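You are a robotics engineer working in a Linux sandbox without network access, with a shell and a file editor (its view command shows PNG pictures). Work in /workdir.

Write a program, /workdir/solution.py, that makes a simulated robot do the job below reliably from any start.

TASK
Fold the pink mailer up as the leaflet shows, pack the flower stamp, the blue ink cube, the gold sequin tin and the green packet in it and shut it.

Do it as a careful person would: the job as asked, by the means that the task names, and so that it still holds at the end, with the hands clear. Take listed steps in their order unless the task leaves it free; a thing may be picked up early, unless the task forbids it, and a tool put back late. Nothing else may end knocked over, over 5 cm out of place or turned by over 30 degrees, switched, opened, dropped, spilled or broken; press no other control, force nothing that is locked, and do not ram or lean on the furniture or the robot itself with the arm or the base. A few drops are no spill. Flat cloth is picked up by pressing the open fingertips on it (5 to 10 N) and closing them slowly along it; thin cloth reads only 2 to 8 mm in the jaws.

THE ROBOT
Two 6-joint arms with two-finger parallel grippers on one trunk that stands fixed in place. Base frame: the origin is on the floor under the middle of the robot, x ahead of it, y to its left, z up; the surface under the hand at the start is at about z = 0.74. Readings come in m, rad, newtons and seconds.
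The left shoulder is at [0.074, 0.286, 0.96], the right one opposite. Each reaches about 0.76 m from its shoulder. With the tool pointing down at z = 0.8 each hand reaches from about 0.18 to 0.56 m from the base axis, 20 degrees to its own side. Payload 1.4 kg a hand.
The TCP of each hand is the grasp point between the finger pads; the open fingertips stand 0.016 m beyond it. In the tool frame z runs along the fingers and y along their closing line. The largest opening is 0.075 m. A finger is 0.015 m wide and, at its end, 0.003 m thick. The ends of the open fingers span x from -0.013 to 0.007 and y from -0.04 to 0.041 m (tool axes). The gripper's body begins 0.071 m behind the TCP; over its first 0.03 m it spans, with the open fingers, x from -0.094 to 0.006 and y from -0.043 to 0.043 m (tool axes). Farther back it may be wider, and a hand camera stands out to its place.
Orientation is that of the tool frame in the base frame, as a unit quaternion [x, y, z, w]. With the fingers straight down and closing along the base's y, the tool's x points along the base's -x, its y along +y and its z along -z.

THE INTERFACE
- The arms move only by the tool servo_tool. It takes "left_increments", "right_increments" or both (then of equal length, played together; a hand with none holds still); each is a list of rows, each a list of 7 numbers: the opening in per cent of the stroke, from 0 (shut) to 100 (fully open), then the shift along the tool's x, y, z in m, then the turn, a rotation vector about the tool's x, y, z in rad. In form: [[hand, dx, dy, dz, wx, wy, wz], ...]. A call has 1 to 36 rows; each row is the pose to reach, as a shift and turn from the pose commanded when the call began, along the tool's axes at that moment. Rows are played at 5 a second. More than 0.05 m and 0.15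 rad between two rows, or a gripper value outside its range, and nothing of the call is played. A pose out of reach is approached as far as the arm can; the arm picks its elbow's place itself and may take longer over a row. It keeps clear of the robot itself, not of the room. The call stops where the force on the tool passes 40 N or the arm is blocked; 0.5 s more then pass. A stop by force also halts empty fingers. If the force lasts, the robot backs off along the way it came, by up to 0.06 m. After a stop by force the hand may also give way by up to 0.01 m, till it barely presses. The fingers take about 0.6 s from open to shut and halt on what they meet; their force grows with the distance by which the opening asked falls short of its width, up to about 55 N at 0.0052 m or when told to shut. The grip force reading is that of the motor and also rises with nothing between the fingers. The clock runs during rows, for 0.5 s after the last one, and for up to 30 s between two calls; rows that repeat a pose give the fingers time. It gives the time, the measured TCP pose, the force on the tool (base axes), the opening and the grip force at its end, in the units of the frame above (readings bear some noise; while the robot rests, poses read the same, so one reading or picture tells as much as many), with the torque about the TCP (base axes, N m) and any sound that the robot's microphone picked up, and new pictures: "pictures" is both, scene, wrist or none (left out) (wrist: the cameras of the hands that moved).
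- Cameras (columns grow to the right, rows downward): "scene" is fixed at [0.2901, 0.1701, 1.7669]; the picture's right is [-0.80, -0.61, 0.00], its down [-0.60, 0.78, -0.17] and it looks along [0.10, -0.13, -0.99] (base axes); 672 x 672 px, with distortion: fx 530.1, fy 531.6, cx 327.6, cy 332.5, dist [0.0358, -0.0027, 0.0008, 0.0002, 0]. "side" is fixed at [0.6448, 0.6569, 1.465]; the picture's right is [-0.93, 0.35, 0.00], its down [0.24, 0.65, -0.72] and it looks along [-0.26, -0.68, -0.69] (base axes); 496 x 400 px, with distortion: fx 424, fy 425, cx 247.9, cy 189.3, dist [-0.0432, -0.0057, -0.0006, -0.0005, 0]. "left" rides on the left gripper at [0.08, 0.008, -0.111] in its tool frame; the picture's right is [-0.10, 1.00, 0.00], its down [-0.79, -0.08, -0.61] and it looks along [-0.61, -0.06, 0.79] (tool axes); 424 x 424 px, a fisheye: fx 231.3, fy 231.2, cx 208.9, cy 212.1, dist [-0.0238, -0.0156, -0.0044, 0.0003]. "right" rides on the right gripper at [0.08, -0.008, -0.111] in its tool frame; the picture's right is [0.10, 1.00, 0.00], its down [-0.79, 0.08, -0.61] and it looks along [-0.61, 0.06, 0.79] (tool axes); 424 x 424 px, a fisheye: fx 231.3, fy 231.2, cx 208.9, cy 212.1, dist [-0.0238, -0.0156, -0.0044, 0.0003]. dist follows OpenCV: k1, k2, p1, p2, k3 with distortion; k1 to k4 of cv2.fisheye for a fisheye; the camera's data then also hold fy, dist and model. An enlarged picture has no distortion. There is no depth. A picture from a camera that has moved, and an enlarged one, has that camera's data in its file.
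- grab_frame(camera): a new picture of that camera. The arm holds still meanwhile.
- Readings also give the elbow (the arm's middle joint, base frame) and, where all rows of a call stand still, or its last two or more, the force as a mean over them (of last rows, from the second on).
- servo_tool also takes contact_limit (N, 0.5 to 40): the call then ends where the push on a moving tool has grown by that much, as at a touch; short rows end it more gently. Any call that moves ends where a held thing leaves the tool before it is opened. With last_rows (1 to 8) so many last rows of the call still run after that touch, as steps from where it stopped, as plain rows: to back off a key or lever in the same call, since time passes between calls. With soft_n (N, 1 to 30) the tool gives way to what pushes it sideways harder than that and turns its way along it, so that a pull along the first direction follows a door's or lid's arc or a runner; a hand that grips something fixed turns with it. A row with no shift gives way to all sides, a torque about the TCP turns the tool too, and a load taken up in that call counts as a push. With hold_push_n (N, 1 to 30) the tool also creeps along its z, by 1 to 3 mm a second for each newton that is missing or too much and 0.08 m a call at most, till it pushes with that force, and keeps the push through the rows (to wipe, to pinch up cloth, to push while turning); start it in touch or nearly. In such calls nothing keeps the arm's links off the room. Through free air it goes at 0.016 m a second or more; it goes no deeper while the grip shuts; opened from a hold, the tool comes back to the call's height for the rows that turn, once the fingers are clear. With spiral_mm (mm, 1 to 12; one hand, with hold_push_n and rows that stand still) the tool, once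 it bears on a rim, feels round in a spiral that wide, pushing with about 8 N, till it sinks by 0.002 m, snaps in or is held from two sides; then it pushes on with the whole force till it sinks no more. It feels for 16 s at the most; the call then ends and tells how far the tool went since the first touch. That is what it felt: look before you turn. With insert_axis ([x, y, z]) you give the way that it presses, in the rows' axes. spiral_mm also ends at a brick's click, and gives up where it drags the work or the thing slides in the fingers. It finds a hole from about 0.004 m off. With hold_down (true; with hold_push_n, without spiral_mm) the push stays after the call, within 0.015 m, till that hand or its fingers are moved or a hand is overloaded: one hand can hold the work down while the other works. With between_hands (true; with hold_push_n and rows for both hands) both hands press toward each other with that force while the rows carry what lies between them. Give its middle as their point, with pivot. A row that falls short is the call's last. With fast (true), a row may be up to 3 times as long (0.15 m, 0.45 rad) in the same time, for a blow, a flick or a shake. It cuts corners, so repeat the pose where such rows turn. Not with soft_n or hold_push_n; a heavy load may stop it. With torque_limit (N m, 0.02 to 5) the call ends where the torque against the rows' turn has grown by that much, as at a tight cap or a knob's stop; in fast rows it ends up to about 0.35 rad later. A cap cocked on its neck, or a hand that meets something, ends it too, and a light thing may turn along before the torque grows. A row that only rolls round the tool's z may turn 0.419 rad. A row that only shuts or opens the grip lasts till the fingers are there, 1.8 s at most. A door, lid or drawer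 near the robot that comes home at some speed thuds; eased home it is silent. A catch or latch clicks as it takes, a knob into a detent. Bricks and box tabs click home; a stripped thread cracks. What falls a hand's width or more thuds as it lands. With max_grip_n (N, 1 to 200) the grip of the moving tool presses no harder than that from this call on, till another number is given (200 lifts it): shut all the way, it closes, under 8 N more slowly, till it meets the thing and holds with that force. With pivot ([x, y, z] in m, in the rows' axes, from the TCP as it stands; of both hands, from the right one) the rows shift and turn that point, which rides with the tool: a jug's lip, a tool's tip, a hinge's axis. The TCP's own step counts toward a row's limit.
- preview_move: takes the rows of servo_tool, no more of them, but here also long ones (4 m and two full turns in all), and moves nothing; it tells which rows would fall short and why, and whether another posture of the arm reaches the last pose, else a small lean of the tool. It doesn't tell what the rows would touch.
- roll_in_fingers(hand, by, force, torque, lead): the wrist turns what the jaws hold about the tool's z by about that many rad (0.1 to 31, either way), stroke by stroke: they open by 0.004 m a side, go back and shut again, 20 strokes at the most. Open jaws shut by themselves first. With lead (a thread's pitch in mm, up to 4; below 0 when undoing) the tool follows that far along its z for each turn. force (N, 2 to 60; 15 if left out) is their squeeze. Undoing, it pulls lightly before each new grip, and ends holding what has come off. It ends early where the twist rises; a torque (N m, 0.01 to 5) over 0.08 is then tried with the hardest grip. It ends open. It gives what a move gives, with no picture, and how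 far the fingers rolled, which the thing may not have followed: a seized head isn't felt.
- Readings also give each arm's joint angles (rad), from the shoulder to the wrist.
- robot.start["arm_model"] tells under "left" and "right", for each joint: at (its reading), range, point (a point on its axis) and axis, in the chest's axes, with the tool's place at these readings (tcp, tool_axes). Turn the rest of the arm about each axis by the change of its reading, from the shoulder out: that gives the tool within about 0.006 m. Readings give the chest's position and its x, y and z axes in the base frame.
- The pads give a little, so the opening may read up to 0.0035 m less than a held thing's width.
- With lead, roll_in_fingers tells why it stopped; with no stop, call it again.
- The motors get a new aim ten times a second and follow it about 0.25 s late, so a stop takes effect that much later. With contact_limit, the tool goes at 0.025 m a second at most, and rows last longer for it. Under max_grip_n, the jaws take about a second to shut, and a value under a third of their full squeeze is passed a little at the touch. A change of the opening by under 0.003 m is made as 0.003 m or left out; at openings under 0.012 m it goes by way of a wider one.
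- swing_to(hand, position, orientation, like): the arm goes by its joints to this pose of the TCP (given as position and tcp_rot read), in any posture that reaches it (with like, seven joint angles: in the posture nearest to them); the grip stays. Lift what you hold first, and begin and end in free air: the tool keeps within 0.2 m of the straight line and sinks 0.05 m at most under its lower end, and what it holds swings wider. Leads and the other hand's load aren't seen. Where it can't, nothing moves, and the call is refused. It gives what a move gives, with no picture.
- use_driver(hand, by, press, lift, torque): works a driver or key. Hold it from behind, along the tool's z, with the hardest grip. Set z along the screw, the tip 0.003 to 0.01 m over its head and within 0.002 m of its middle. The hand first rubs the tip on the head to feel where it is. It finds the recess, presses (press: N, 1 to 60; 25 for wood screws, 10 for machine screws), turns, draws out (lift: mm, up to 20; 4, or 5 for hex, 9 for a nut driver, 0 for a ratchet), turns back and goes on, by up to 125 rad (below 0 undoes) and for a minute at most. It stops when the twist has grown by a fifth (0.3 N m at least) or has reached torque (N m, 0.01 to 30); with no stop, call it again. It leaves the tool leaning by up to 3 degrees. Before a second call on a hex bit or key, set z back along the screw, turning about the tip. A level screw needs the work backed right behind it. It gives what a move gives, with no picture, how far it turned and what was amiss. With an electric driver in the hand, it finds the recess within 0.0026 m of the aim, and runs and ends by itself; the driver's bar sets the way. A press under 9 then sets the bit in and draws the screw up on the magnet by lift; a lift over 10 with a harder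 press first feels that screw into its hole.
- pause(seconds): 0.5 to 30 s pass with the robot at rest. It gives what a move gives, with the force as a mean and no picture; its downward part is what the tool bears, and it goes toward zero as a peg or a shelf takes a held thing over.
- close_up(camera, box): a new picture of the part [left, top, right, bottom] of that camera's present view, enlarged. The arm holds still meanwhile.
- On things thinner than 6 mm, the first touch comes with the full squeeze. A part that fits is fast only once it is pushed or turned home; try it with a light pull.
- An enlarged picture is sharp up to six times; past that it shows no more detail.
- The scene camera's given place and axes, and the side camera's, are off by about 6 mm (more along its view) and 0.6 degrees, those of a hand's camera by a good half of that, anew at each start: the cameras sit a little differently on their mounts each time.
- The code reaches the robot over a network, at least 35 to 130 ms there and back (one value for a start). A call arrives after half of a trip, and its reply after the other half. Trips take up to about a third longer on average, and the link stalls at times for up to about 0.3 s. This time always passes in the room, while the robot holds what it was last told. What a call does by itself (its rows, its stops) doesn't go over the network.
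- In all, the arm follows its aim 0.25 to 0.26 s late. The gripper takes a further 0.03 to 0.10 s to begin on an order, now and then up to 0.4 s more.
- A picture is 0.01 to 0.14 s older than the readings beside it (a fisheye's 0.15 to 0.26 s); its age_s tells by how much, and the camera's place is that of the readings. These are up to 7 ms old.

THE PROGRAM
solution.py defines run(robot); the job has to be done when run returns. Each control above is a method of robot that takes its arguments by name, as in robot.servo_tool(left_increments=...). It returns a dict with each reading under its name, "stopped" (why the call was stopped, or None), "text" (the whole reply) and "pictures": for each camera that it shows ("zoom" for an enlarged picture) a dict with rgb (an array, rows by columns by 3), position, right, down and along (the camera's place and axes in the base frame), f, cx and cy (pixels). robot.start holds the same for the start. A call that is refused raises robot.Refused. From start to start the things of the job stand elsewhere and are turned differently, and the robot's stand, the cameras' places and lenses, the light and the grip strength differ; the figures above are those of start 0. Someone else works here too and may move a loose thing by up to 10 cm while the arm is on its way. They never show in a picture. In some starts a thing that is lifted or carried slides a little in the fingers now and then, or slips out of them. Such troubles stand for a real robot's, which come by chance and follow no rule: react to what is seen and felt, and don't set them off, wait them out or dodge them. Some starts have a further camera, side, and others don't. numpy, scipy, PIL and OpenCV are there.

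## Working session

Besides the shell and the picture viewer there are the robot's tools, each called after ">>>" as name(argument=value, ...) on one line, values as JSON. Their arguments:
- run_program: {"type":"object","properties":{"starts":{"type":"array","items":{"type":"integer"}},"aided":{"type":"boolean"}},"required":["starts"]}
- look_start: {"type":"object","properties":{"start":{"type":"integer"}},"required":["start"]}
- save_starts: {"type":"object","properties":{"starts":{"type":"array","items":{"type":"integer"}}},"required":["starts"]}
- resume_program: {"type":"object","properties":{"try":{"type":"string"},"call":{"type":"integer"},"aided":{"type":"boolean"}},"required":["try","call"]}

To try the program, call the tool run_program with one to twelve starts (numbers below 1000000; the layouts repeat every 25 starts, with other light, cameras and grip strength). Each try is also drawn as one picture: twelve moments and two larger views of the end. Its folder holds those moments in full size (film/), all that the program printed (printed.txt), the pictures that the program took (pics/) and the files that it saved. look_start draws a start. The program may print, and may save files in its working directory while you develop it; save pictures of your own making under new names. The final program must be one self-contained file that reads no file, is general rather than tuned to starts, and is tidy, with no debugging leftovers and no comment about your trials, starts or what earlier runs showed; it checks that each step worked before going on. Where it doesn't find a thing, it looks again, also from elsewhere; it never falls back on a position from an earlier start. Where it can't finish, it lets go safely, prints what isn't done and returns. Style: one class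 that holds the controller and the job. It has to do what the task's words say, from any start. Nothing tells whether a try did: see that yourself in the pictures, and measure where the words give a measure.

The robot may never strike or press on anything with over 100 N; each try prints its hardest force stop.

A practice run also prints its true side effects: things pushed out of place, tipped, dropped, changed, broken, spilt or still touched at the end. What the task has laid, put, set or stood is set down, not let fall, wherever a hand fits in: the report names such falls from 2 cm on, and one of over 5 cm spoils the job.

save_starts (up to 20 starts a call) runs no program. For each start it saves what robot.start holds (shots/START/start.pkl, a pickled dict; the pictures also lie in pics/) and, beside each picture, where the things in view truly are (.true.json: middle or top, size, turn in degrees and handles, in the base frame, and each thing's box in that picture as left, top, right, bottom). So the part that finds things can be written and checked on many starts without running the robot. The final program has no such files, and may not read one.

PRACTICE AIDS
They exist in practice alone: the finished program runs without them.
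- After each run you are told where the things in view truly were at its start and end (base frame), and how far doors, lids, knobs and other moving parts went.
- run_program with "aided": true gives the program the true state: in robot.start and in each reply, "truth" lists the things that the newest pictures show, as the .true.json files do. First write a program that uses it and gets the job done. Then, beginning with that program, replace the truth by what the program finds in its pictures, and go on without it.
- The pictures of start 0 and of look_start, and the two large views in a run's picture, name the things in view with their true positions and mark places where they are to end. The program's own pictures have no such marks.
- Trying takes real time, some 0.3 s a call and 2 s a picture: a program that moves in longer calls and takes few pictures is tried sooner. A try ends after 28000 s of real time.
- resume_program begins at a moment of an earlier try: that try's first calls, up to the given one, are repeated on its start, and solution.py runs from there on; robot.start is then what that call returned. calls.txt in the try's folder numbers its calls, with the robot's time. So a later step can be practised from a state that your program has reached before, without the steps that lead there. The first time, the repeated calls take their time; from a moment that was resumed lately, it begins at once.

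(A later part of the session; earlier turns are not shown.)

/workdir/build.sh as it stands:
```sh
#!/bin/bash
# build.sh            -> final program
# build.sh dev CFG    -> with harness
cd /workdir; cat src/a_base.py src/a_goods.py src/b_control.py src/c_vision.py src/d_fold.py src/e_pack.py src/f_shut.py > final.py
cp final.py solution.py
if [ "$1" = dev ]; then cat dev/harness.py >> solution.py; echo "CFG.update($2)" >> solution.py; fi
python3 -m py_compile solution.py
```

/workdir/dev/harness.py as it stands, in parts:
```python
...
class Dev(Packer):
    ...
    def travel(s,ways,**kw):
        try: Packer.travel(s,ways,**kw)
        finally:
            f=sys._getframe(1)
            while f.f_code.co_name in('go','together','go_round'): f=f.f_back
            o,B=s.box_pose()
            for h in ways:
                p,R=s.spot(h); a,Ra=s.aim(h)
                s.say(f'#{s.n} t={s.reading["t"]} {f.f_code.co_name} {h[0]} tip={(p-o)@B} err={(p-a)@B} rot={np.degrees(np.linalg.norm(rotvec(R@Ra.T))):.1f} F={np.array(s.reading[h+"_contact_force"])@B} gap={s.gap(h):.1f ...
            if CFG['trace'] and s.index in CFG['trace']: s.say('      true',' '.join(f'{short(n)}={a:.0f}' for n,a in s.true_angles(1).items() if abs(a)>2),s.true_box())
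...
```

View /workdir/runs/118_start2018/film.png

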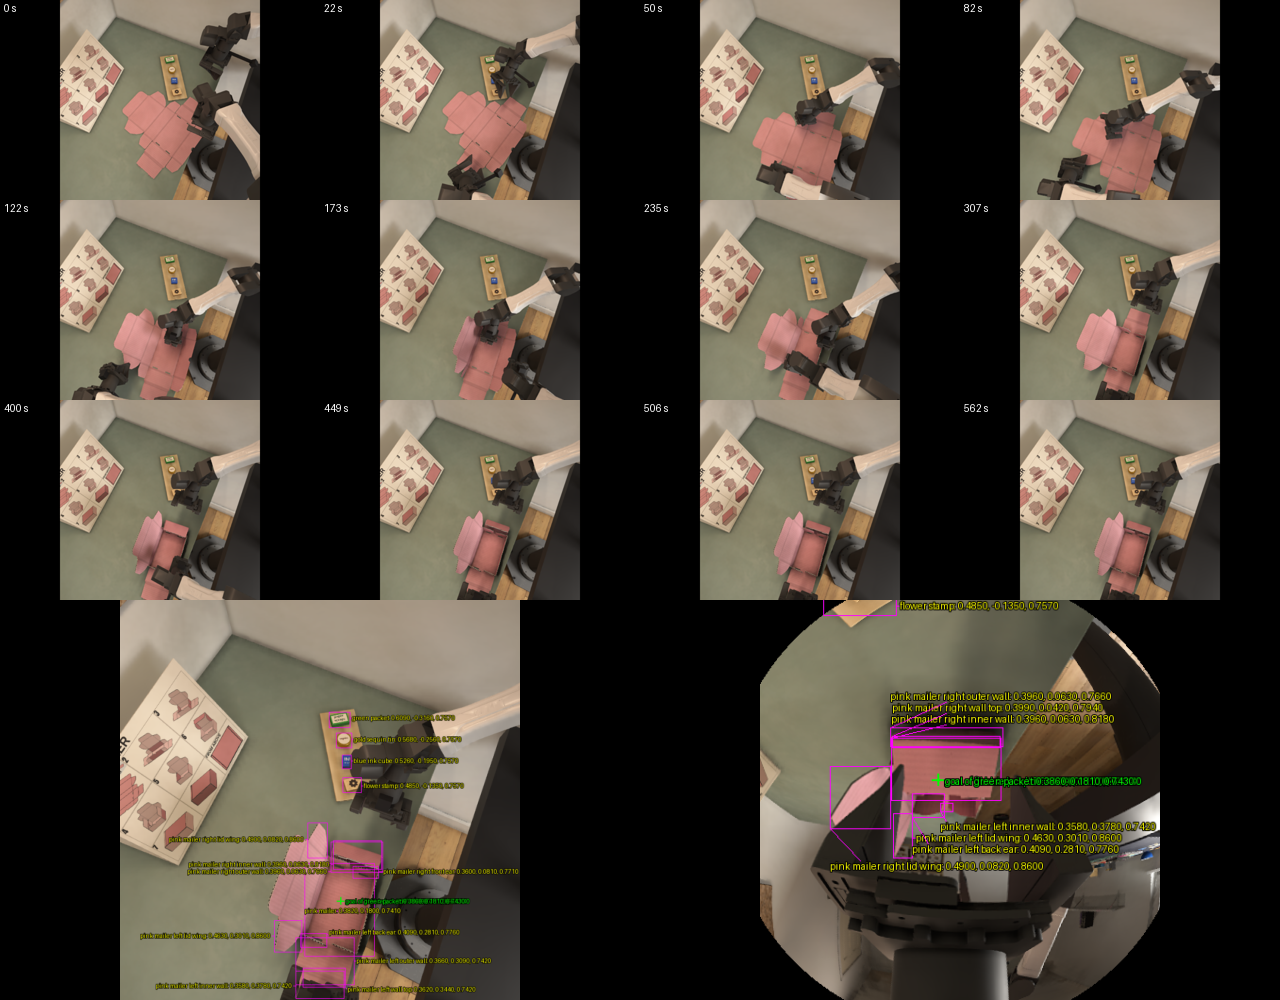

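```bash
cd /workdir; awk '/^== 3/,/^== 5/' runs/118_start2018/log.txt | grep -v "^  File" | sed 's/ q=.*//' | cut -c1-170 | grep -A40 "raise_back" | tail -52 | head -38; for r in runs/118_*; do echo $r $(awk '/^== 3/,/^== 8/' $r/log.txt | grep "     all" | grep -o " back=[0-9]*" | tr -d '\n' ) $(awk '/^== 3/,/^== 4/' $r/log.txt | grep "     all" | tail -1); done
```

```text
#80 t=115.2 raise_back l tip=[ 67.5 131.3 144.6] err=[7.5 0.9 0.6] rot=1.8 F=[5.8 3.3 2.1] gap=3.5
#81 t=118.0 raise_back l tip=[143.7 130.1 116.5] err=[-1.2  2.8 -1.7] rot=1.3 F=[-2.8 -0.3 -1.2] gap=2.7
#82 t=119.4 raise_back r tip=[ -5.  -41.4   4.3] err=[0.  0.6 1.3] rot=0.6 F=[1.2 0.5 3.1] gap=7.8
#83 t=122.1 slide l tip=[162.8 140.8 116.2] err=[-3.7  0.3 -2. ] rot=1.4 F=[-1.3 -0.6 -0.9] gap=2.7
#83 t=122.1 slide r tip=[ 16.4 -32.2   4.1] err=[-5.3  1.2  1.1] rot=1.1 F=[-2.2 -0.6  4.4] gap=7.8
#84 t=123.5 rise r tip=[ -7.  -40.3  59. ] err=[-1.9  1.8 -1. ] rot=0.5 F=[-1.8 -0.6 -0.8] gap=7.8
#85 t=125.8 fold_back r tip=[   0.6 -205.1   68.2] err=[ 0.6 -0.1 -1.8] rot=0.3 F=[0.9 0.4 0.4] gap=75.1
  look5 #89 share=0.89 box=[398.1 181.6   5.6]  back=46
     all front=30 back=46 LW=26 5.6s
#90 t=129.5 bear_on r tip=[   0.5 -212.    12.1] err=[0.5 0.  1.1] rot=0.4 F=[-0.6 -1.1  0.6] gap=75.1
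#91 t=131.1 lean r tip=[  -1.6 -214.     1. ] err=[-1.6 -1.9 -2. ] rot=0.4 F=[-1.3 -2.6 15.7] gap=74.8
#92 t=132.2 lean r tip=[  -3.7 -214.5   -0.9] err=[-3.6 -2.5 -3.9] rot=0.4 F=[-0.2 -2.8 23.5] gap=74.8
#93 t=136.6 fold_back l tip=[-32.2 131.1 109.3] err=[-1.   0.7 -0.4] rot=0.4 F=[2.1 1.4 1.4] gap=3.0
#94 t=137.9 fold_back l tip=[-32.6 131.  108.9] err=[-1.3  0.6 -0.9] rot=0.5 F=[2.2 0.5 1. ] gap=3.0
#95 t=139.7 fold_back l tip=[-14.8 130.6 114.7] err=[-1.9  0.2  0.2] rot=0.7 F=[-5.7  5.6 18.9] gap=3.8
#96 t=140.8 fold_back l tip=[ -7.4 130.4 113. ] err=[-0.6  0.  -0.7] rot=1.2 F=[-3.2  5.5 17.3] gap=3.5
#97 t=141.8 fold_back l tip=[ -8.7 130.4 109.9] err=[ 0.4  0.1 -0.1] rot=1.3 F=[-2.9  4.5 17.6] gap=3.5
#98 t=142.8 fold_back l tip=[ -9.7 129.9 106.7] err=[ 1.4 -0.5  0.7] rot=1.5 F=[-2.6  4.  18.4] gap=3.5
#100 t=154.7 fold_back l tip=[ 78.1 131.6 141.8] err=[-3.2  1.2 -0.8] rot=1.0 F=[-1.9 -1.8 -1.4] gap=2.7
#101 t=156.4 release l tip=[ 80.3 131.3 142.3] err=[-1.   0.9 -0.3] rot=0.4 F=[-0.6 -1.  -0.2] gap=31.6
#102 t=157.6 withdraw l tip=[ 86.4 164.  178.4] err=[ 0.1 -1.1  0.2] rot=0.2 F=[2.1 1.  0.7] gap=31.6
#103 t=160.1 rise r tip=[  -1.6 -211.6  113.1] err=[-1.5  0.4 -1.9] rot=0.3 F=[-0.3  0.2 -1.5] gap=75.1
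#104 t=161.3 rest l tip=[ -8.8 199.2 130.3] err=[-0.8 -0.9  0.3] rot=0.5 F=[0.7 0.3 0.2] gap=75.1
#104 t=161.3 rest r tip=[ -11.4 -199.4  129. ] err=[ 0.7  0.5 -1. ] rot=0.2 F=[1.6 0.7 0. ] gap=75.1
  look6 #108 share=0.91 box=[400.7 182.5   5. ]  back=84 lid=-13
     all front=31 back=84 lid=-13 LBE=-36 RBE=-31 5.1s
== 4 the front wall @108 t=162.7 real=285
#109 t=165.6 fold_front l tip=[-59.9 150.5 139.7] err=[ 0.1  0.5 -0.3] rot=0.1 F=[ 2.   0.2 -0.5] gap=30.2
#109 t=165.6 fold_front r tip=[   9.5 -100.6  110.2] err=[-0.5 -0.6  0.2] rot=0.2 F=[-0.9 -0.8 -0.1] gap=7.6
#110 t=167.2 bear_on r tip=[ 14.6 -41.4  12.3] err=[-1.4  0.6  1.3] rot=0.5 F=[-0.7 -1.8 -0.1] gap=7.6
#111 t=169.1 lean r tip=[ 14.4 -42.8   2.6] err=[-1.6 -0.8 -0.4] rot=0.7 F=[ 0.3 -1.4 14. ] gap=7.6
#112 t=170.3 lean r tip=[ 11.9 -44.9  -1. ] err=[-4.  -2.9 -4. ] rot=1.1 F=[-1.1 -5.9 23.3] gap=7.6
#113 t=172.5 fold_front l tip=[-129.4   48.    20.1] err=[-0.1 -0.  -0.1] rot=0.1 F=[-0.4 -0.3  0.5] gap=30.2
#114 t=173.8 fold_front l tip=[-113.7   47.7   19.4] err=[-0.4 -0.3 -0.8] rot=0.1 F=[-0.9  0.1  0.1] gap=30.2
#115 t=177.4 fold_front l tip=[-17.8  46.7  40.6] err=[ 2.1 -1.3  1.7] rot=0.7 F=[-2.7  1.1  5.4] gap=30.2
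#116 t=178.5 fold_front l tip=[-16.2  45.8  37. ] err=[ 0.9 -2.2  1.8] rot=0.6 F=[-3.4  0.8  7.5] gap=30.2
#117 t=179.5 fold_front l tip=[-13.1  45.8  34.4] err=[ 1.9 -2.2  2.4] rot=0.7 F=[-3.6  2.5 11.9] gap=30.2
#118 t=180.6 fold_front l tip=[-12.1  45.2  31.8] err=[ 1.1 -2.8  3.2] rot=0.8 F=[-4.2  1.3 11.9] gap=30.2
runs/118_start2004 back=41 back=88 back=88 back=86 back=81 back=81 back=69 back=69 back=89 all front=30 back=88 lid=-15 LBE=-30 LW=4 RBE=-35 6.0s
runs/118_start2007 back=46 back=92 back=91 back=90 back=82 back=82 back=69 back=70 back=89 all front=31 back=92 lid=-19 LBE=-33 LW=3 RBE=-33 5.1s
runs/118_start2011 back=47 back=91 back=91 back=89 back=81 back=82 back=67 back=68 back=89 all front=31 back=91 lid=-27 LBE=-34 LW=4 RBE=-34 6.8s
runs/118_start2012 back=46 back=90 back=88 back=86 back=81 back=81 back=70 back=70 back=89 all front=31 back=90 lid=-13 LBE=-35 RBE=-34 4.7s
runs/118_start2013 back=45 back=92 back=88 back=88 back=81 back=81 back=71 back=71 back=90 all front=31 back=92 lid=-4 LBE=-35 LW=-7 RBE=-33 4.7s
runs/118_start2014 back=46 back=91 back=91 back=90 back=80 back=81 back=69 back=69 back=89 all front=31 back=91 lid=-19 LBE=-34 RBE=-31 5.6s
runs/118_start2015 back=46 back=91 back=90 back=89 back=80 back=80 back=69 back=69 back=90 all front=30 back=91 lid=-24 LBE=-31 LW=5 RBE=-30 5.0s
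runs/118_start2016 back=46 back=91 back=91 back=89 back=80 back=81 back=68 back=69 back=89 all front=33 back=91 lid=-25 LBE=-32 LW=3 RBE=-32 6.6s
runs/118_start2017 back=46 back=93 back=92 back=90 back=82 back=82 back=69 back=70 back=89 all front=31 back=93 lid=-20 LBE=-36 RBE=-35 4.6s
runs/118_start2018 back=46 back=84 back=83 back=82 back=65 back=65 back=61 back=62 back=82 back=82 back=83 back=81 back=81 back=81 all front=31 back=84 lid=-13 LBE=-36 RBE=-31 5.1s
runs/118_start2019 back=44 back=92 back=91 back=89 back=80 back=81 back=67 back=68 back=89 all front=30 back=92 lid=-28 LBE=-33 LW=5 RBE=-32 5.1s
runs/118_start2020 back=45 back=92 back=90 back=89 back=81 back=81 back=69 back=70 back=89 all front=29 back=92 lid=-15 LBE=-33 RBE=-31 5.2s
```

```bash
cd /workdir; for r in runs/118_* runs/113_*; do echo $r $(awk '/^== 3/,/^== 4/' $r/log.txt | grep "fold_back l" | tail -2 | head -1 | sed 's/ q=.*//; s/.*tip/tip/') n=$(awk '/^== 3/,/^== 4/' $r/log.txt | grep -c "fold_back l") $(awk '/^== 3/,/^== 4/' $r/log.txt | grep "     all" | tail -1 | grep -o "back=.*"); done; grep -h "fold_back l" runs/118_start2017/log.txt | sed 's/ q=.*//'
```

```text
runs/118_start2004 tip=[-12.2 135.6 104. ] err=[0.5 5.2 2. ] rot=1.5 F=[-4.9 9.3 25.4] gap=2.2 n=8 back=88 lid=-15 LBE=-30 LW=4 RBE=-35 6.0s
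runs/118_start2007 tip=[-11.8 131.9 104.3] err=[0.9 1.5 2.3] rot=1.1 F=[-6. 8.2 28.6] gap=2.2 n=8 back=92 lid=-19 LBE=-33 LW=3 RBE=-33 5.1s
runs/118_start2011 tip=[-13.7 131.9 104.8] err=[-0.9 1.5 2.8] rot=0.6 F=[-7. 9.6 29.1] gap=2.1 n=8 back=91 lid=-27 LBE=-34 LW=4 RBE=-34 6.8s
runs/118_start2012 tip=[-15. 132.1 104.4] err=[-2.2 1.7 2.4] rot=0.3 F=[-6.8 8.9 29.8] gap=2.1 n=8 back=90 lid=-13 LBE=-35 RBE=-34 4.7s
runs/118_start2013 tip=[-14.1 130.5 104.9] err=[-1.3 0.1 2.8] rot=1.1 F=[-6.4 6.8 29.3] gap=2.1 n=8 back=92 lid=-4 LBE=-35 LW=-7 RBE=-33 4.7s
runs/118_start2014 tip=[-13.4 131.6 104.1] err=[-0.6 1.2 2.1] rot=0.6 F=[-5.8 7.5 27.7] gap=2.1 n=8 back=91 lid=-19 LBE=-34 RBE=-31 5.6s
runs/118_start2015 tip=[-14.2 131.4 103.6] err=[-1.4 1. 1.6] rot=0.5 F=[-4.9 7.5 25.9] gap=2.3 n=8 back=91 lid=-24 LBE=-31 LW=5 RBE=-30 5.0s
runs/118_start2016 tip=[-14.1 130.7 104.7] err=[-1.3 0.3 2.7] rot=0.7 F=[-4.2 7.5 25.9] gap=2.2 n=8 back=91 lid=-25 LBE=-32 LW=3 RBE=-32 6.6s
runs/118_start2017 tip=[-14.7 131.9 103.5] err=[-1.9 1.5 1.4] rot=0.5 F=[-5.6 9.8 31.1] gap=2.0 n=8 back=93 lid=-20 LBE=-36 RBE=-35 4.6s
runs/118_start2018 tip=[ -9.7 129.9 106.7] err=[ 1.4 -0.5 0.7] rot=1.5 F=[-2.6 4. 18.4] gap=3.5 n=7 back=84 lid=-13 LBE=-36 RBE=-31 5.1s
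runs/118_start2019 tip=[-12.4 131.6 105.2] err=[0.4 1.2 3.2] rot=1.3 F=[-5.9 7.8 27.7] gap=2.1 n=8 back=92 lid=-28 LBE=-33 LW=5 RBE=-32 5.1s
runs/118_start2020 tip=[-12.8 131.8 105.2] err=[0. 1.4 3.2] rot=0.9 F=[-5.7 7.5 28.1] gap=2.1 n=8 back=92 lid=-15 LBE=-33 RBE=-31 5.2s
runs/113_start1000 tip=[-13. 131.1 105.4] err=[-0.2 0.7 3.4] rot=1.0 F=[-6. 8.5 28.8] gap=2.1 n=8 back=92 lid=-22 LBE=-34 RBE=-34 5.8s
runs/113_start1001 tip=[-13.6 130.4 104.7] err=[-0.8 -0. 2.7] rot=0.7 F=[-5.7 7.5 28.2] gap=2.1 n=8 back=91 lid=-19 LBE=-35 RBE=-31 4.3s
runs/113_start1002 tip=[-13.4 132. 105.1] err=[-0.6 1.6 3. ] rot=0.9 F=[-3.9 6.7 24.6] gap=2.2 n=8 back=91 lid=-22 LBE=-36 RBE=-34 4.6s
runs/113_start1003 tip=[-15.3 130.7 104.2] err=[-2.5 0.3 2.2] rot=0.5 F=[-4.9 8.1 26.3] gap=2.3 n=8 back=90 lid=-20 LBE=-35 LW=3 RBE=-31 4.3s
runs/113_start1004 tip=[-12.5 134.9 104.3] err=[0.3 4.6 2.3] rot=1.5 F=[-4.8 9.7 27.4] gap=2.2 n=8 back=89 lid=-18 LBE=-27 LW=7 RBE=-35 3.9s
runs/113_start1005 tip=[-12.1 130.6 105.9] err=[0.7 0.2 3.8] rot=1.2 F=[-5.7 9.9 27.9] gap=2.2 n=8 back=90 lid=-24 LBE=-34 RBE=-33 3.7s
runs/113_start1006 tip=[-13.9 132. 105.5] err=[-2.9 1.7 -0.6] rot=0.2 F=[-4.8 6.7 27.3] gap=2.0 n=7 back=91 lid=-20 LBE=-28 LW=4 RBE=-28 4.6s
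runs/113_start1008 tip=[-14.5 131. 104. ] err=[-1.7 0.6 2. ] rot=0.7 F=[-6.2 9. 29.1] gap=2.2 n=8 back=91 lid=-21 LBE=-33 RBE=-32 5.0s
runs/113_start1009 tip=[-15.1 130.9 103.4] err=[-2.3 0.6 1.4] rot=0.5 F=[-5.4 7.8 28.3] gap=2.2 n=8 back=92 lid=-17 LBE=-36 LW=2 RBE=-33 4.3s
runs/113_start1010 tip=[-14.9 131.7 103.9] err=[-2.1 1.3 1.8] rot=0.8 F=[-5.9 8.1 29.3] gap=2.2 n=8 back=92 lid=-14 LBE=-37 RBE=-33 4.3s
runs/113_start1018 tip=[-10.3 130.1 105.4] err=[ 0.7 -0.3 -0.6] rot=1.1 F=[-2. 5.2 17.4] gap=3.4 n=7 back=84 lid=-15 LBE=-32 LW=2 RBE=-31 3.8s
runs/113_start1024 tip=[-12.6 131.4 105.1] err=[0.1 1. 3.1] rot=0.8 F=[-5.7 8.2 26.8] gap=2.1 n=8 back=91 lid=-18 LBE=-32 RBE=-31 4.1s
#99 t=141.9 fold_back l tip=[-33.2 130.  108.9] err=[-1.9 -0.3 -0.9] rot=0.3 F=[ 1.5 -0.6  0.8] gap=2.7
#100 t=143.1 fold_back l tip=[-32.1 130.4 109.7] err=[-0.8 -0.   0. ] rot=0.2 F=[-1.7  4.4  4.8] gap=2.0
#101 t=144.9 fold_back l tip=[-13.  131.8 114.4] err=[-0.   1.5 -0.1] rot=0.8 F=[-4.7  5.7 20.6] gap=2.3
#102 t=145.8 fold_back l tip=[ -7.4 132.1 113.6] err=[-0.6  1.7 -0.2] rot=0.9 F=[-3.4  5.8 22.3] gap=2.3
#103 t=146.8 fold_back l tip=[ -9.5 132.1 110.1] err=[-0.5  1.7  0.1] rot=0.8 F=[-4.   5.3 23.6] gap=2.0
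#104 t=147.8 fold_back l tip=[-12.3 131.8 106.8] err=[-1.2  1.5  0.7] rot=0.5 F=[-6.   9.  26.6] gap=2.0
#105 t=148.7 fold_back l tip=[-14.7 131.9 103.5] err=[-1.9  1.5  1.4] rot=0.5 F=[-5.6  9.8 31.1] gap=2.0
#107 t=160.5 fold_back l tip=[ 75.1 137.7 142.2] err=[-6.3  7.3 -0.5] rot=3.2 F=[-3.   0.5  3.8] gap=2.0
```

```bash
cd /workdir; awk '/^== 3/,/^== 4/' runs/118_start2018/log.txt | grep -v "^  File" | sed 's/ q=.*//' | cut -c1-150 | head -44 | tail -34;  sed -n 66,70p runs/118_start2018/calls.txt | cut -c1-300; sed -n 94,97p runs/118_start2018/calls.txt | cut -c1-300
```

```text
#54 t=66.9 raise_wing r tip=[145.7 -50.3   1.4] err=[-6.5 -1.7 -7.5] rot=1.1 F=[-4.4 -7.7 21.3] gap=74.8
#55 t=72.7 raise_wing l tip=[191.2 115.9  41.4] err=[-0.8  0.7 -8.4] rot=0.8 F=[3.8 5.8 4.2] gap=41.6
#56 t=74.7 raise_wing l tip=[197.7 173.6  48.7] err=[0.7 0.2 1.1] rot=0.5 F=[-1.7 -0.3 -0.2] gap=41.0
#56 t=74.7 raise_wing r tip=[146.5 -53.8   0.3] err=[-5.8 -5.2 -8.6] rot=1.5 F=[-4.1 -3.5 21.5] gap=74.8
  look3 #60 share=0.80 box=[377.6 173.3   4.4]  LW=23
     all LW=23 5.8s
#61 t=79.9 take_flat_wing l tip=[195.  152.3   6.2] err=[-1.   0.3  1.2] rot=0.2 F=[-3.5 -0.3  1.1] gap=41.0
#62 t=81.7 take_flat_wing l tip=[194.4 120.4   4.2] err=[-1.6  0.4 -0.8] rot=0.2 F=[ 2.2  0.5 -1. ] gap=41.0
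#63 t=83.1 take_flat_wing l tip=[203.5 121.1  29.6] err=[-0.5  0.8  0.5] rot=0.1 F=[-2.2  0.3  0. ] gap=8.1
#64 t=84.7 pinch l tip=[203.5 121.5  29.1] err=[-0.5  1.2 -0.1] rot=0.3 F=[ 0.4 -0.   0.3] gap=2.7
#65 t=86.5 rise r tip=[153.5 -48.4  59.9] err=[ 1.2 -0.1 -0.1] rot=0.1 F=[ 3.9  3.  -0.5] gap=74.8
#66 t=89.6 bear_on r tip=[-94.1 -15.3  12.1] err=[ 0.9 -0.3  1.1] rot=0.3 F=[-1.6  0.1  0.6] gap=37.5
#67 t=91.2 lean r tip=[-95.5 -17.6   2.4] err=[-0.5 -2.6 -0.6] rot=0.6 F=[-1.4 -0.7 16.9] gap=37.5
#68 t=92.1 lean r tip=[-97.1 -17.5   1.3] err=[-2.1 -2.5 -1.7] rot=0.3 F=[-1.8 -3.2 23.3] gap=37.5
#69 t=97.2 crease_front l tip=[  5.7 128.5 258.5] err=[ 3.8  1.3 -0.4] rot=1.1 F=[ 1.6  1.4 -1.6] gap=2.7
#70 t=99.4 crease_front l tip=[139.1 120.9 175. ] err=[-0.9  0.5  0.5] rot=0.5 F=[-0.1  1.6 -0.1] gap=2.7
#71 t=101.5 rise r tip=[-95.1 -15.6  53.3] err=[-0.1 -0.6 -1.7] rot=0.5 F=[ 0.4  0.4 -0.6] gap=37.5
#72 t=104.1 crease_front l tip=[200.3 120.2  43.4] err=[-0.7 -0.2  1.9] rot=0.4 F=[-0.1 -0.9 -0.7] gap=2.7
#72 t=104.1 crease_front r tip=[ -4.8 -75.9  88.5] err=[ 0.2 -0.9 -1.5] rot=0.4 F=[ 0.6  0.3 -0.7] gap=40.5
  look4 #76 share=0.74 box=[380.4 168.9   5.3]  front=29
     all front=29 LW=37 7.3s
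#77 t=108.2 bear_on r tip=[ -4.6 -41.   11. ] err=[ 0.4  1.  -0. ] rot=0.1 F=[-1.5 -1.7 -0.6] gap=7.8
#78 t=109.8 lean r tip=[ -5.6 -43.5   0.1] err=[-0.6 -1.5 -2.9] rot=0.3 F=[ 0.8 -2.2 12.7] gap=7.8
#79 t=110.9 lean r tip=[ -7.1 -45.9  -2.7] err=[-2.  -3.9 -5.7] rot=0.2 F=[ 0.5 -3.2 20.6] gap=7.8
#80 t=115.2 raise_back l tip=[ 67.5 131.3 144.6] err=[7.5 0.9 0.6] rot=1.8 F=[5.8 3.3 2.1] gap=3.5
#81 t=118.0 raise_back l tip=[143.7 130.1 116.5] err=[-1.2  2.8 -1.7] rot=1.3 F=[-2.8 -0.3 -1.2] gap=2.7
#82 t=119.4 raise_back r tip=[ -5.  -41.4   4.3] err=[0.  0.6 1.3] rot=0.6 F=[1.2 0.5 3.1] gap=7.8
#83 t=122.1 slide l tip=[162.8 140.8 116.2] err=[-3.7  0.3 -2. ] rot=1.4 F=[-1.3 -0.6 -0.9] gap=2.7
#83 t=122.1 slide r tip=[ 16.4 -32.2   4.1] err=[-5.3  1.2  1.1] rot=1.1 F=[-2.2 -0.6  4.4] gap=7.8
#84 t=123.5 rise r tip=[ -7.  -40.3  59. ] err=[-1.9  1.8 -1. ] rot=0.5 F=[-1.8 -0.6 -0.8] gap=7.8
#85 t=125.8 fold_back r tip=[   0.6 -205.1   68.2] err=[ 0.6 -0.1 -1.8] rot=0.3 F=[0.9 0.4 0.4] gap=75.1
  look5 #89 share=0.89 box=[398.1 181.6   5.6]  back=46
     all front=30 back=46 LW=26 5.6s
#90 t=129.5 bear_on r tip=[   0.5 -212.    12.1] err=[0.5 0.  1.1] rot=0.4 F=[-0.6 -1.1  0.6] gap=75.1
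66 89.6 s servo_tool
67 91.2 s servo_tool
68 92.1 s servo_tool
69 97.2 s servo_tool
70 99.4 s servo_tool
94 137.9 s servo_tool
95 139.7 s servo_tool
96 140.8 s servo_tool
97 141.8 s servo_tool
```

```bash
cd /workdir; for r in runs/118_* runs/113_start1018 $(ls -d runs/*_start18 | tail -3); do echo $r $(grep "pinch l" $r/log.txt | grep -o "gap=[0-9.]*" | tr '\n' ' ') "|" $(grep "fold_back l\|raise_back l" $r/log.txt | grep -o "gap=[0-9.]*" | sed 's/gap=//' | tr '\n' ' '); done
```

```text
runs/118_start2004 gap=2.6 gap=2.4 gap=2.4 gap=2.4 gap=2.4 | 3.4 2.6 2.9 2.2 2.2 2.2 2.2 2.2 2.2 2.4
runs/118_start2007 gap=2.9 gap=2.5 gap=2.5 gap=2.5 gap=2.2 | 3.6 2.9 2.9 2.2 2.2 2.2 2.2 2.2 2.2 2.2
runs/118_start2011 gap=2.5 gap=2.4 gap=2.4 gap=2.5 gap=2.2 | 3.2 2.5 2.9 2.1 2.2 2.1 2.1 2.1 2.1 2.1
runs/118_start2012 gap=2.7 gap=2.4 gap=2.4 gap=2.4 gap=2.2 | 3.2 2.7 2.7 2.1 2.1 2.1 2.1 2.1 2.1 2.0
runs/118_start2013 gap=2.6 gap=2.3 gap=2.3 gap=2.3 gap=2.1 | 3.4 2.6 2.9 2.1 2.1 2.1 2.1 2.1 2.1 2.1
runs/118_start2014 gap=2.7 gap=2.3 gap=2.3 gap=2.5 gap=2.3 | 3.4 2.7 2.7 2.1 2.1 2.1 2.1 2.1 2.1 2.1
runs/118_start2015 gap=2.5 gap=2.3 gap=2.3 gap=2.3 gap=2.1 | 3.5 2.8 3.0 2.3 2.3 2.3 2.3 2.3 2.3 2.1
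runs/118_start2016 gap=2.6 gap=2.3 gap=2.4 gap=2.4 gap=2.2 | 3.3 2.8 2.8 2.2 2.3 2.2 2.2 2.2 2.2 2.2
runs/118_start2017 gap=2.7 gap=2.3 gap=2.3 gap=2.3 gap=2.3 | 3.5 2.7 2.7 2.0 2.3 2.3 2.0 2.0 2.0 2.0
runs/118_start2018 gap=2.7 gap=2.4 gap=2.4 gap=2.4 gap=2.4 gap=2.4 | 3.5 2.7 3.0 3.0 3.8 3.5 3.5 3.5 2.7
runs/118_start2019 gap=2.7 gap=2.3 gap=2.5 gap=2.5 gap=2.3 | 3.6 2.7 2.9 2.1 2.1 2.1 2.1 2.1 2.1 2.1
runs/118_start2020 gap=2.5 gap=2.3 gap=2.3 gap=2.3 gap=2.3 | 3.4 2.7 2.7 2.1 2.1 2.1 2.1 2.1 2.1 2.1
runs/113_start1018 gap=2.6 gap=2.3 gap=2.3 gap=2.1 | 3.4 2.9 2.9 2.9 3.4 3.4 3.4 3.4 2.6
runs/102_start18 gap=0.0 gap=0.0 gap=2.6 gap=0.0 |
runs/112_start18 gap=2.6 | 3.5 2.9 2.9 2.2 2.2 2.2 2.2 2.2 2.2 2.2
```

```bash
cd /workdir; sed -i "s/gap={s.gap(h):.1f} q=/gap={s.gap(h):.1f} G={s.reading[h+\"_grasp_force\"]:.0f} q=/" dev/harness.py; ./build.sh dev "resume=('118_start2018',3),stop=4,retry=False,text=True,loud=True"
```

```text
(no output)
```

>>> resume_program(try="118_start2018", call=43)

```text
start 2018: the program ran to its end; ended at 162 s after 65 calls; force stops 0; side effects: none; picture: runs/119_start2018/film.png
truly, at the start (base frame, m): pink mailer middle [0.406, 0.087, 0.741], turned -104.0 degrees; flower stamp middle [0.485, -0.135, 0.757], turned -140.0 degrees; pink mailer inside top [0.41, 0.086, 0.743], turned -104.0 degrees; blue ink cube middle [0.526, -0.195, 0.757], turned -154.0 degrees; gold sequin tin middle [0.568, -0.256, 0.757], turned -146.0 degrees; green packet middle [0.609, -0.316, 0.757], turned -142.0 degrees; pink mailer right front ear middle [0.288, -0.011, 0.741], turned to -0.0 degrees (shut 90.0, open 0.0); pink mailer front wall middle [0.316, 0.108, 0.741], turned to 0.0 degrees (shut 90.0, open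 0.0); pink mailer right outer wall middle [0.376, -0.04, 0.741], turned to 0.0 degrees (shut 90.0, open 0.0); pink mailer right inner wall middle [0.359, -0.107, 0.741], turned to 0.0 degrees (shut 90.0, open 0.0); pink mailer right wall top middle [0.367, -0.074, 0.741], turned to 0.0 degrees (shut 90.0, open 0.0); pink mailer left front ear middle [0.346, 0.227, 0.741], turned to -0.0 degrees (shut 90.0, open 0.0); pink mailer right back ear middle [0.466, -0.054, 0.741], turned to 0.0 degrees (shut 90.0, open 0.0); pink mailer back wall middle [0.497, 0.065, 0.741], turned to -0.0 degrees (shut 90.0, open 0.0); pink mailer left outer wall middle [0.437, 0.213, 0.741], turned to 0.0 degrees (shut 90.0, open 0.0); swap goods board middle [0.547, -0.226, 0.744], turned -146.0 degrees
truly, at the end (base frame, m): pink mailer middle [0.401, 0.182, 0.742], turned -85.0 degrees; flower stamp middle [0.485, -0.135, 0.757], turned -140.0 degrees; pink mailer inside top [0.405, 0.182, 0.743], turned -85.0 degrees; blue ink cube middle [0.526, -0.195, 0.757], turned -154.0 degrees; gold sequin tin middle [0.568, -0.256, 0.757], turned -146.0 degrees; green packet middle [0.609, -0.316, 0.757], turned -142.0 degrees; pink mailer left lid wing middle [0.478, 0.299, 0.862], turned to 0.5 degrees (shut 90.0, open 0.0); pink mailer right lid wing middle [0.497, 0.079, 0.862], turned to 0.3 degrees (shut 90.0, open 0.0); pink mailer left inner wall middle [0.384, 0.38, 0.742], turned to 0.0 degrees (shut 90.0, open 0.0); pink mailer right inner wall middle [0.418, -0.017, 0.741], turned to 0.2 degrees (shut 90.0, open 0.0); pink mailer left wall top middle [0.387, 0.346, 0.742], turned to 0.1 degrees (shut 90.0, open 0.0); pink mailer right wall top middle [0.415, 0.018, 0.742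], turned to -0.2 degrees (shut 90.0, open 0.0); pink mailer left outer wall middle [0.39, 0.311, 0.742], turned to 0.3 degrees (shut 90.0, open 0.0); pink mailer left back ear middle [0.46, 0.309, 0.771], turned to -9.1 degrees (shut 90.0, open 0.0); pink mailer right back ear middle [0.48, 0.066, 0.771], turned to -9.1 degrees (shut 90.0, open 0.0); pink mailer right outer wall middle [0.412, 0.052, 0.742], turned to 0.0 degrees (shut 90.0, open 0.0)
truly, parts that move: pink mailer right front ear turns from 90 (shut) to 0 (open) degrees: -0 at the start, -0 to 0.7 on the way, 0.6 at the end; pink mailer front wall turns from 90 (shut) to 0 (open) degrees: 0 at the start, -0.3 to 65.9 on the way, 30.1 at the end; pink mailer right outer wall turns from 90 (shut) to 0 (open) degrees: 0 at the start, -5 to 1.1 on the way, 0 at the end; pink mailer right inner wall turns from 90 (shut) to 0 (open) degrees: 0 at the start, 0 to 2.6 on the way, 0.2 at the end; pink mailer right wall top turns from 90 (shut) to 0 (open) degrees: 0 at the start, -0.3 to 1.9 on the way, -0.2 at the end; pink mailer left front ear turns from 90 (shut) to 0 (open) degrees: -0 at the start, -0 to 0.1 on the way, 0.1 at the end; pink mailer right back ear turns from 90 (shut) to 0 (open) degrees: 0 at the start, -22.8 to 0.9 on the way, -9.1 at the end; pink mailer back wall turns from 90 (shut) to 0 (open) degrees: -0 at the start, -0.1 to 79.1 on the way, 45.2 at the end
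resumed 118_start2018 3
== 3 the back wall @43 t=53.4 real=0
  look2 #51 share=0.80 box=[377.  173.7   4.6]  
  look3 #60 share=0.82 box=[377.8 173.5   4.4]  LW=23
  look4 #76 share=0.73 box=[379.8 170.    5.1]  front=28
  look5 #89 share=0.90 box=[398.  181.9   5.5]  back=46
  look6 #108 share=0.85 box=[400.3 182.    5.1]  back=86 lid=-19
== 4 the front wall @108 t=161.1 real=175
```

```bash
cd /workdir; grep -h "look[5-9] " runs/112_start18/log.txt | cut -c1-200; grep -A3 "fold_back l" runs/119_start2018/log.txt | grep -v "^--" | sed 's/ q=.*//' | cut -c1-330 | head -30
```

```text
  look5 #67 share=0.90 box=[381.5 178.2   5.9] d=[-0.5  6.2 -0.1] tilt=0.0 LW=9/9
  look6 #71 share=0.90 box=[381.3 178.    5.9] d=[-0.7  6.  -0.1] tilt=0.0 
  look7 #79 share=0.87 box=[381.8 173.8   5.1] d=[-0.2  5.8  0.1] tilt=0.0 LW=33/30
  look8 #94 share=0.78 box=[383.5 170.7   5.9] d=[ 0.5  5.7 -0.1] tilt=1.0 front=29/31
  look9 #106 share=0.89 box=[407.5 186.5   7. ] d=[-0.5  4.5 -0. ] tilt=0.0 back=47/46
#93 t=134.8 fold_back l tip=[-32.8 129.7 108.9] err=[-1.5 -0.7 -0.9] rot=0.3 F=[2.5 3.1 1.4] gap=3.0 G=12
   TEXT t: 136.0 | left_position: [0.3528, 0.3155, 0.8471] | left_tcp_rot: [0.664, 0.601, 0.036, 0.444] | left_contact_force: [2.4, 2.9, 1.2] | left_mean force: [1.71, 2.48, 1.17] | left_torque: [-0.15, -0.15, 0.09] | left_finger_gap: 0.003 | left_grasp_force: 11.8 | left_joint angles: [-0.361, -0.099, 0.0, 2.765, -0.051, 0.771,
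#94 t=136.0 fold_back l tip=[-32.7 129.7 108.9] err=[-1.5 -0.6 -0.8] rot=0.2 F=[2.7 2.7 1.2] gap=3.0 G=12
   TEXT t: 137.9 | left_position: [0.3691, 0.3169, 0.8517] | left_tcp_rot: [0.651, 0.676, -0.11, 0.326] | left_contact_force: [-5.8, 4.0, 18.0] | left_torque: [-0.04, -0.52, 0.13] | left_finger_gap: 0.0038 | left_grasp_force: 17.0 | left_joint angles: [-0.291, 0.113, 0.0, 2.311, 0.56, 0.881, -1.766] | left_elbow: [0.1082, 0.3142
#95 t=137.9 fold_back l tip=[-15.8 130.6 114.8] err=[-2.8  0.3  0.3] rot=0.8 F=[-5.4  4.5 18. ] gap=3.8 G=17
   TEXT t: 138.9 | left_position: [0.3762, 0.3168, 0.8505] | left_tcp_rot: [0.642, 0.692, -0.146, 0.295] | left_contact_force: [-3.7, 4.4, 17.1] | left_torque: [-0.17, -0.48, 0.04] | left_finger_gap: 0.0035 | left_grasp_force: 14.5 | left_joint angles: [-0.272, 0.204, 0.0, 2.185, 0.679, 0.904, -1.744] | left_elbow: [0.131, 0.319
#96 t=138.9 fold_back l tip=[ -7.7 130.2 113.7] err=[-1.  -0.1 -0. ] rot=1.0 F=[-3.3  4.7 17.1] gap=3.5 G=14
   TEXT t: 140.0 | left_position: [0.3747, 0.3165, 0.847] | left_tcp_rot: [0.643, 0.692, -0.144, 0.296] | left_contact_force: [-3.0, 4.9, 16.7] | left_torque: [-0.14, -0.47, 0.11] | left_finger_gap: 0.0035 | left_grasp_force: 15.2 | left_joint angles: [-0.272, 0.204, 0.0, 2.203, 0.66, 0.902, -1.744] | left_elbow: [0.131, 0.3199,
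#97 t=140.0 fold_back l tip=[ -9.9 129.5 110.1] err=[-0.8 -0.9  0.1] rot=1.1 F=[-2.5  5.2 16.7] gap=3.5 G=15
   TEXT t: 141.0 | left_position: [0.3735, 0.3161, 0.8432] | left_tcp_rot: [0.643, 0.691, -0.144, 0.297] | left_contact_force: [-3.4, 5.7, 16.6] | left_torque: [-0.17, -0.44, 0.1] | left_finger_gap: 0.0035 | left_grasp_force: 14.4 | left_joint angles: [-0.272, 0.208, 0.0, 2.217, 0.639, 0.902, -1.744] | left_elbow: [0.1319, 0.32,
#98 t=141.0 fold_back l tip=[-10.7 129.3 106.3] err=[ 0.3 -1.1  0.2] rot=1.2 F=[-2.8  6.  16.6] gap=3.5 G=14
   TEXT t: 152.9 | left_position: [0.4603, 0.3246, 0.8773] | left_tcp_rot: [0.603, 0.713, -0.29, 0.209] | left_contact_force: [-1.2, -0.6, -1.0] | left_torque: [0.07, 0.09, -0.06] | left_finger_gap: 0.0027 | left_grasp_force: 11.9 | left_joint angles: [-0.241, 0.764, 0.0, 1.246, 1.408, 0.883, -1.747] | left_elbow: [0.257, 0.348,
#100 t=152.9 fold_back l tip=[ 78.4 131.7 141.1] err=[-3.   1.3 -1.5] rot=1.1 F=[-1.3 -0.5 -1. ] gap=2.7 G=12
   TEXT t: 154.6 | left_position: [0.4617, 0.3243, 0.8781] | left_tcp_rot: [0.605, 0.711, -0.29, 0.212] | left_contact_force: [-0.9, -0.5, 0.1] | left_mean force: [-0.81, -0.71, -0.52] | left_torque: [0.01, 0.01, 0.0] | left_finger_gap: 0.0316 | left_grasp_force: 0.0 | left_joint angles: [-0.241, 0.764, 0.0, 1.243, 1.407, 0.88, 
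#101 t=154.6 release l tip=[ 79.7 131.4 141.8] err=[-1.7  1.  -0.8] rot=0.8 F=[-0.9 -0.4  0.1] gap=31.6 G=0
   TEXT t: 155.8 | left_position: [0.4654, 0.3582, 0.9134] | left_tcp_rot: [0.597, 0.722, -0.261, 0.234] | left_contact_force: [-2.0, -0.5, -0.1] | left_torque: [0.01, 0.02, 0.01] | left_finger_gap: 0.0316 | left_grasp_force: 0.0 | left_joint angles: [-0.319, 0.73, 0.0, 1.15, 1.496, 0.887, -1.782] | left_elbow: [0.2459, 0.3609, 
```

View /workdir/runs/119_start2018/film.png

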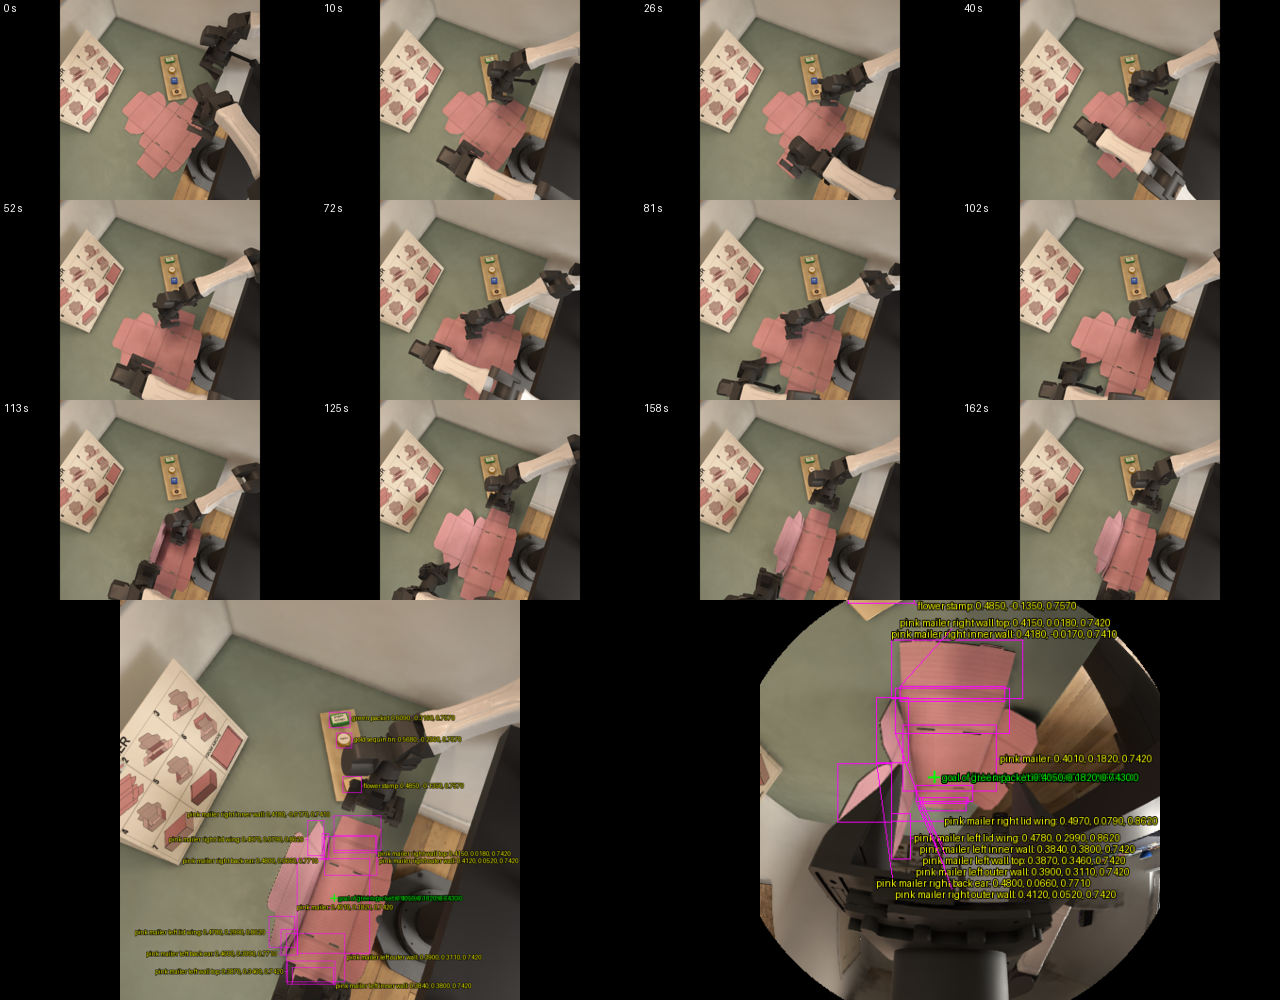

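```bash
cd /workdir; cat > solution.py <<'EOF'
def run(robot):
    r=robot.start; print(r['left_finger_gap'],r['left_grasp_force'])
    def go(op,g,n=3,dz=0.0):
        kw={} if g is None else dict(max_grip_n=g)
        r=robot.servo_tool(left_increments=[[op,0,0,dz,0,0,0]]*n,**kw); print(op,g,n,dz,'->',r['left_finger_gap'],r['left_grasp_force'],r['stopped'],r['text'][-200:].replace('\n',' | ') if g==45 and n==3 else '')
    go(0,45); go(0,45,6); go(0,50,4,0.0005); go(0,200,4); go(0,45,4); go(8,45,3); go(0,45,6)
EOF
```

```text
(no output)
```

>>> resume_program(try="118_start2018", call=93)

```text
start 2018: the program ran to its end; ended at 147 s after 7 calls; force stops 0; side effects: swap box left dust is still touched; swap box right inner is still touched; picture: runs/120_start2018/film.png
truly, at the start (base frame, m): pink mailer middle [0.406, 0.087, 0.741], turned -104.0 degrees; flower stamp middle [0.485, -0.135, 0.757], turned -140.0 degrees; pink mailer inside top [0.41, 0.086, 0.743], turned -104.0 degrees; blue ink cube middle [0.526, -0.195, 0.757], turned -154.0 degrees; gold sequin tin middle [0.568, -0.256, 0.757], turned -146.0 degrees; green packet middle [0.609, -0.316, 0.757], turned -142.0 degrees; pink mailer right front ear middle [0.288, -0.011, 0.741], turned to -0.0 degrees (shut 90.0, open 0.0); pink mailer front wall middle [0.316, 0.108, 0.741], turned to 0.0 degrees (shut 90.0, open 0.0); pink mailer right outer wall middle [0.376, -0.04, 0.741], turned to 0.0 degrees (shut 90.0, open 0.0); pink mailer right inner wall middle [0.359, -0.107, 0.741], turned to 0.0 degrees (shut 90.0, open 0.0); pink mailer right wall top middle [0.367, -0.074, 0.741], turned to 0.0 degrees (shut 90.0, open 0.0); pink mailer left front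 ear middle [0.346, 0.227, 0.741], turned to -0.0 degrees (shut 90.0, open 0.0); pink mailer right back ear middle [0.466, -0.054, 0.741], turned to 0.0 degrees (shut 90.0, open 0.0); pink mailer back wall middle [0.497, 0.065, 0.741], turned to -0.0 degrees (shut 90.0, open 0.0); pink mailer left outer wall middle [0.437, 0.213, 0.741], turned to 0.0 degrees (shut 90.0, open 0.0); swap goods board middle [0.547, -0.226, 0.744], turned -146.0 degrees
truly, at the end (base frame, m): pink mailer middle [0.399, 0.182, 0.742], turned -85.0 degrees; flower stamp middle [0.485, -0.135, 0.757], turned -140.0 degrees; pink mailer inside top [0.403, 0.182, 0.743], turned -85.0 degrees; blue ink cube middle [0.526, -0.195, 0.757], turned -154.0 degrees; gold sequin tin middle [0.568, -0.256, 0.757], turned -146.0 degrees; green packet middle [0.609, -0.316, 0.757], turned -142.0 degrees; pink mailer right inner wall middle [0.417, -0.017, 0.741], turned to 0.3 degrees (shut 90.0, open 0.0); pink mailer left lid wing middle [0.368, 0.29, 0.834], turned to 2.9 degrees (shut 90.0, open 0.0); pink mailer right wall top middle [0.414, 0.017, 0.741], turned to -0.2 degrees (shut 90.0, open 0.0); pink mailer right outer wall middle [0.411, 0.052, 0.742], turned to -0.0 degrees (shut 90.0, open 0.0); pink mailer right back ear middle [0.452, 0.064, 0.764], turned to 0.3 degrees (shut 90.0, open 0.0); pink mailer left front ear middle [0.3, 0.295, 0.757], turned to 0.1 degrees (shut 90.0, open 0.0); pink mailer left outer wall middle [0.387, 0.311, 0.742], turned to 0.2 degrees (shut 90.0, open 0.0); pink mailer left back ear middle [0.429, 0.307, 0.764], turned to -0.0 degrees (shut 90.0, open 0.0); pink mailer left wall top middle [0.384, 0.346, 0.742], turned to -0.0 degrees (shut 90.0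, open 0.0); pink mailer left inner wall middle [0.38, 0.38, 0.742], turned to -0.0 degrees (shut 90.0, open 0.0)
truly, parts that move: pink mailer right front ear turns from 90 (shut) to 0 (open) degrees: -0 at the start, -0 to 0.6 on the way, 0.6 at the end; pink mailer front wall turns from 90 (shut) to 0 (open) degrees: 0 at the start, -0.3 to 66.3 on the way, 30.4 at the end; pink mailer right outer wall turns from 90 (shut) to 0 (open) degrees: 0 at the start, -0.1 to 1 on the way, -0 at the end; pink mailer right inner wall turns from 90 (shut) to 0 (open) degrees: 0 at the start, 0 to 0.3 on the way, 0.3 at the end; pink mailer right wall top turns from 90 (shut) to 0 (open) degrees: 0 at the start, -0.3 to 0 on the way, -0.2 at the end; pink mailer left front ear turns from 90 (shut) to 0 (open) degrees: -0 at the start, -0 to 0.1 on the way, 0.1 at the end; pink mailer right back ear turns from 90 (shut) to 0 (open) degrees: 0 at the start, 0 to 0.9 on the way, 0.3 at the end; pink mailer back wall turns from 90 (shut) to 0 (open) degrees: -0 at the start, -0.1 to 79.5 on the way, 45.3 at the end
0.003 12.4
0 45 3 0.0 -> 0.003 13.1 None  [0.2451, -0.1879, 1.1358] | left joints allow a turn about the tool's z of: [0.175, -4.189] | chest position: [-0.0003, 0.0, 0.9599] | chest axes: [[1.0, 0.0, 0.0003], [0.0, 1.0, 0.0], [-0.0003, 0.0, 1.0]]
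0 45 6 0.0 -> 0.003 12.3 None 
0 50 4 0.0005 -> 0.003 12.3 None 
0 200 4 0.0 -> 0.003 12.2 None 
0 45 4 0.0 -> 0.003 12.4 None 
8 45 3 0.0 -> 0.0062 1.9 None  [0.2451, -0.1879, 1.1358] | left joints allow a turn about the tool's z of: [0.175, -4.189] | chest position: [-0.0003, 0.0, 0.9599] | chest axes: [[1.0, 0.0, 0.0003], [0.0, 1.0, 0.0], [-0.0003, 0.0, 1.0]]
0 45 6 0.0 -> 0.0022 48.6 None
```

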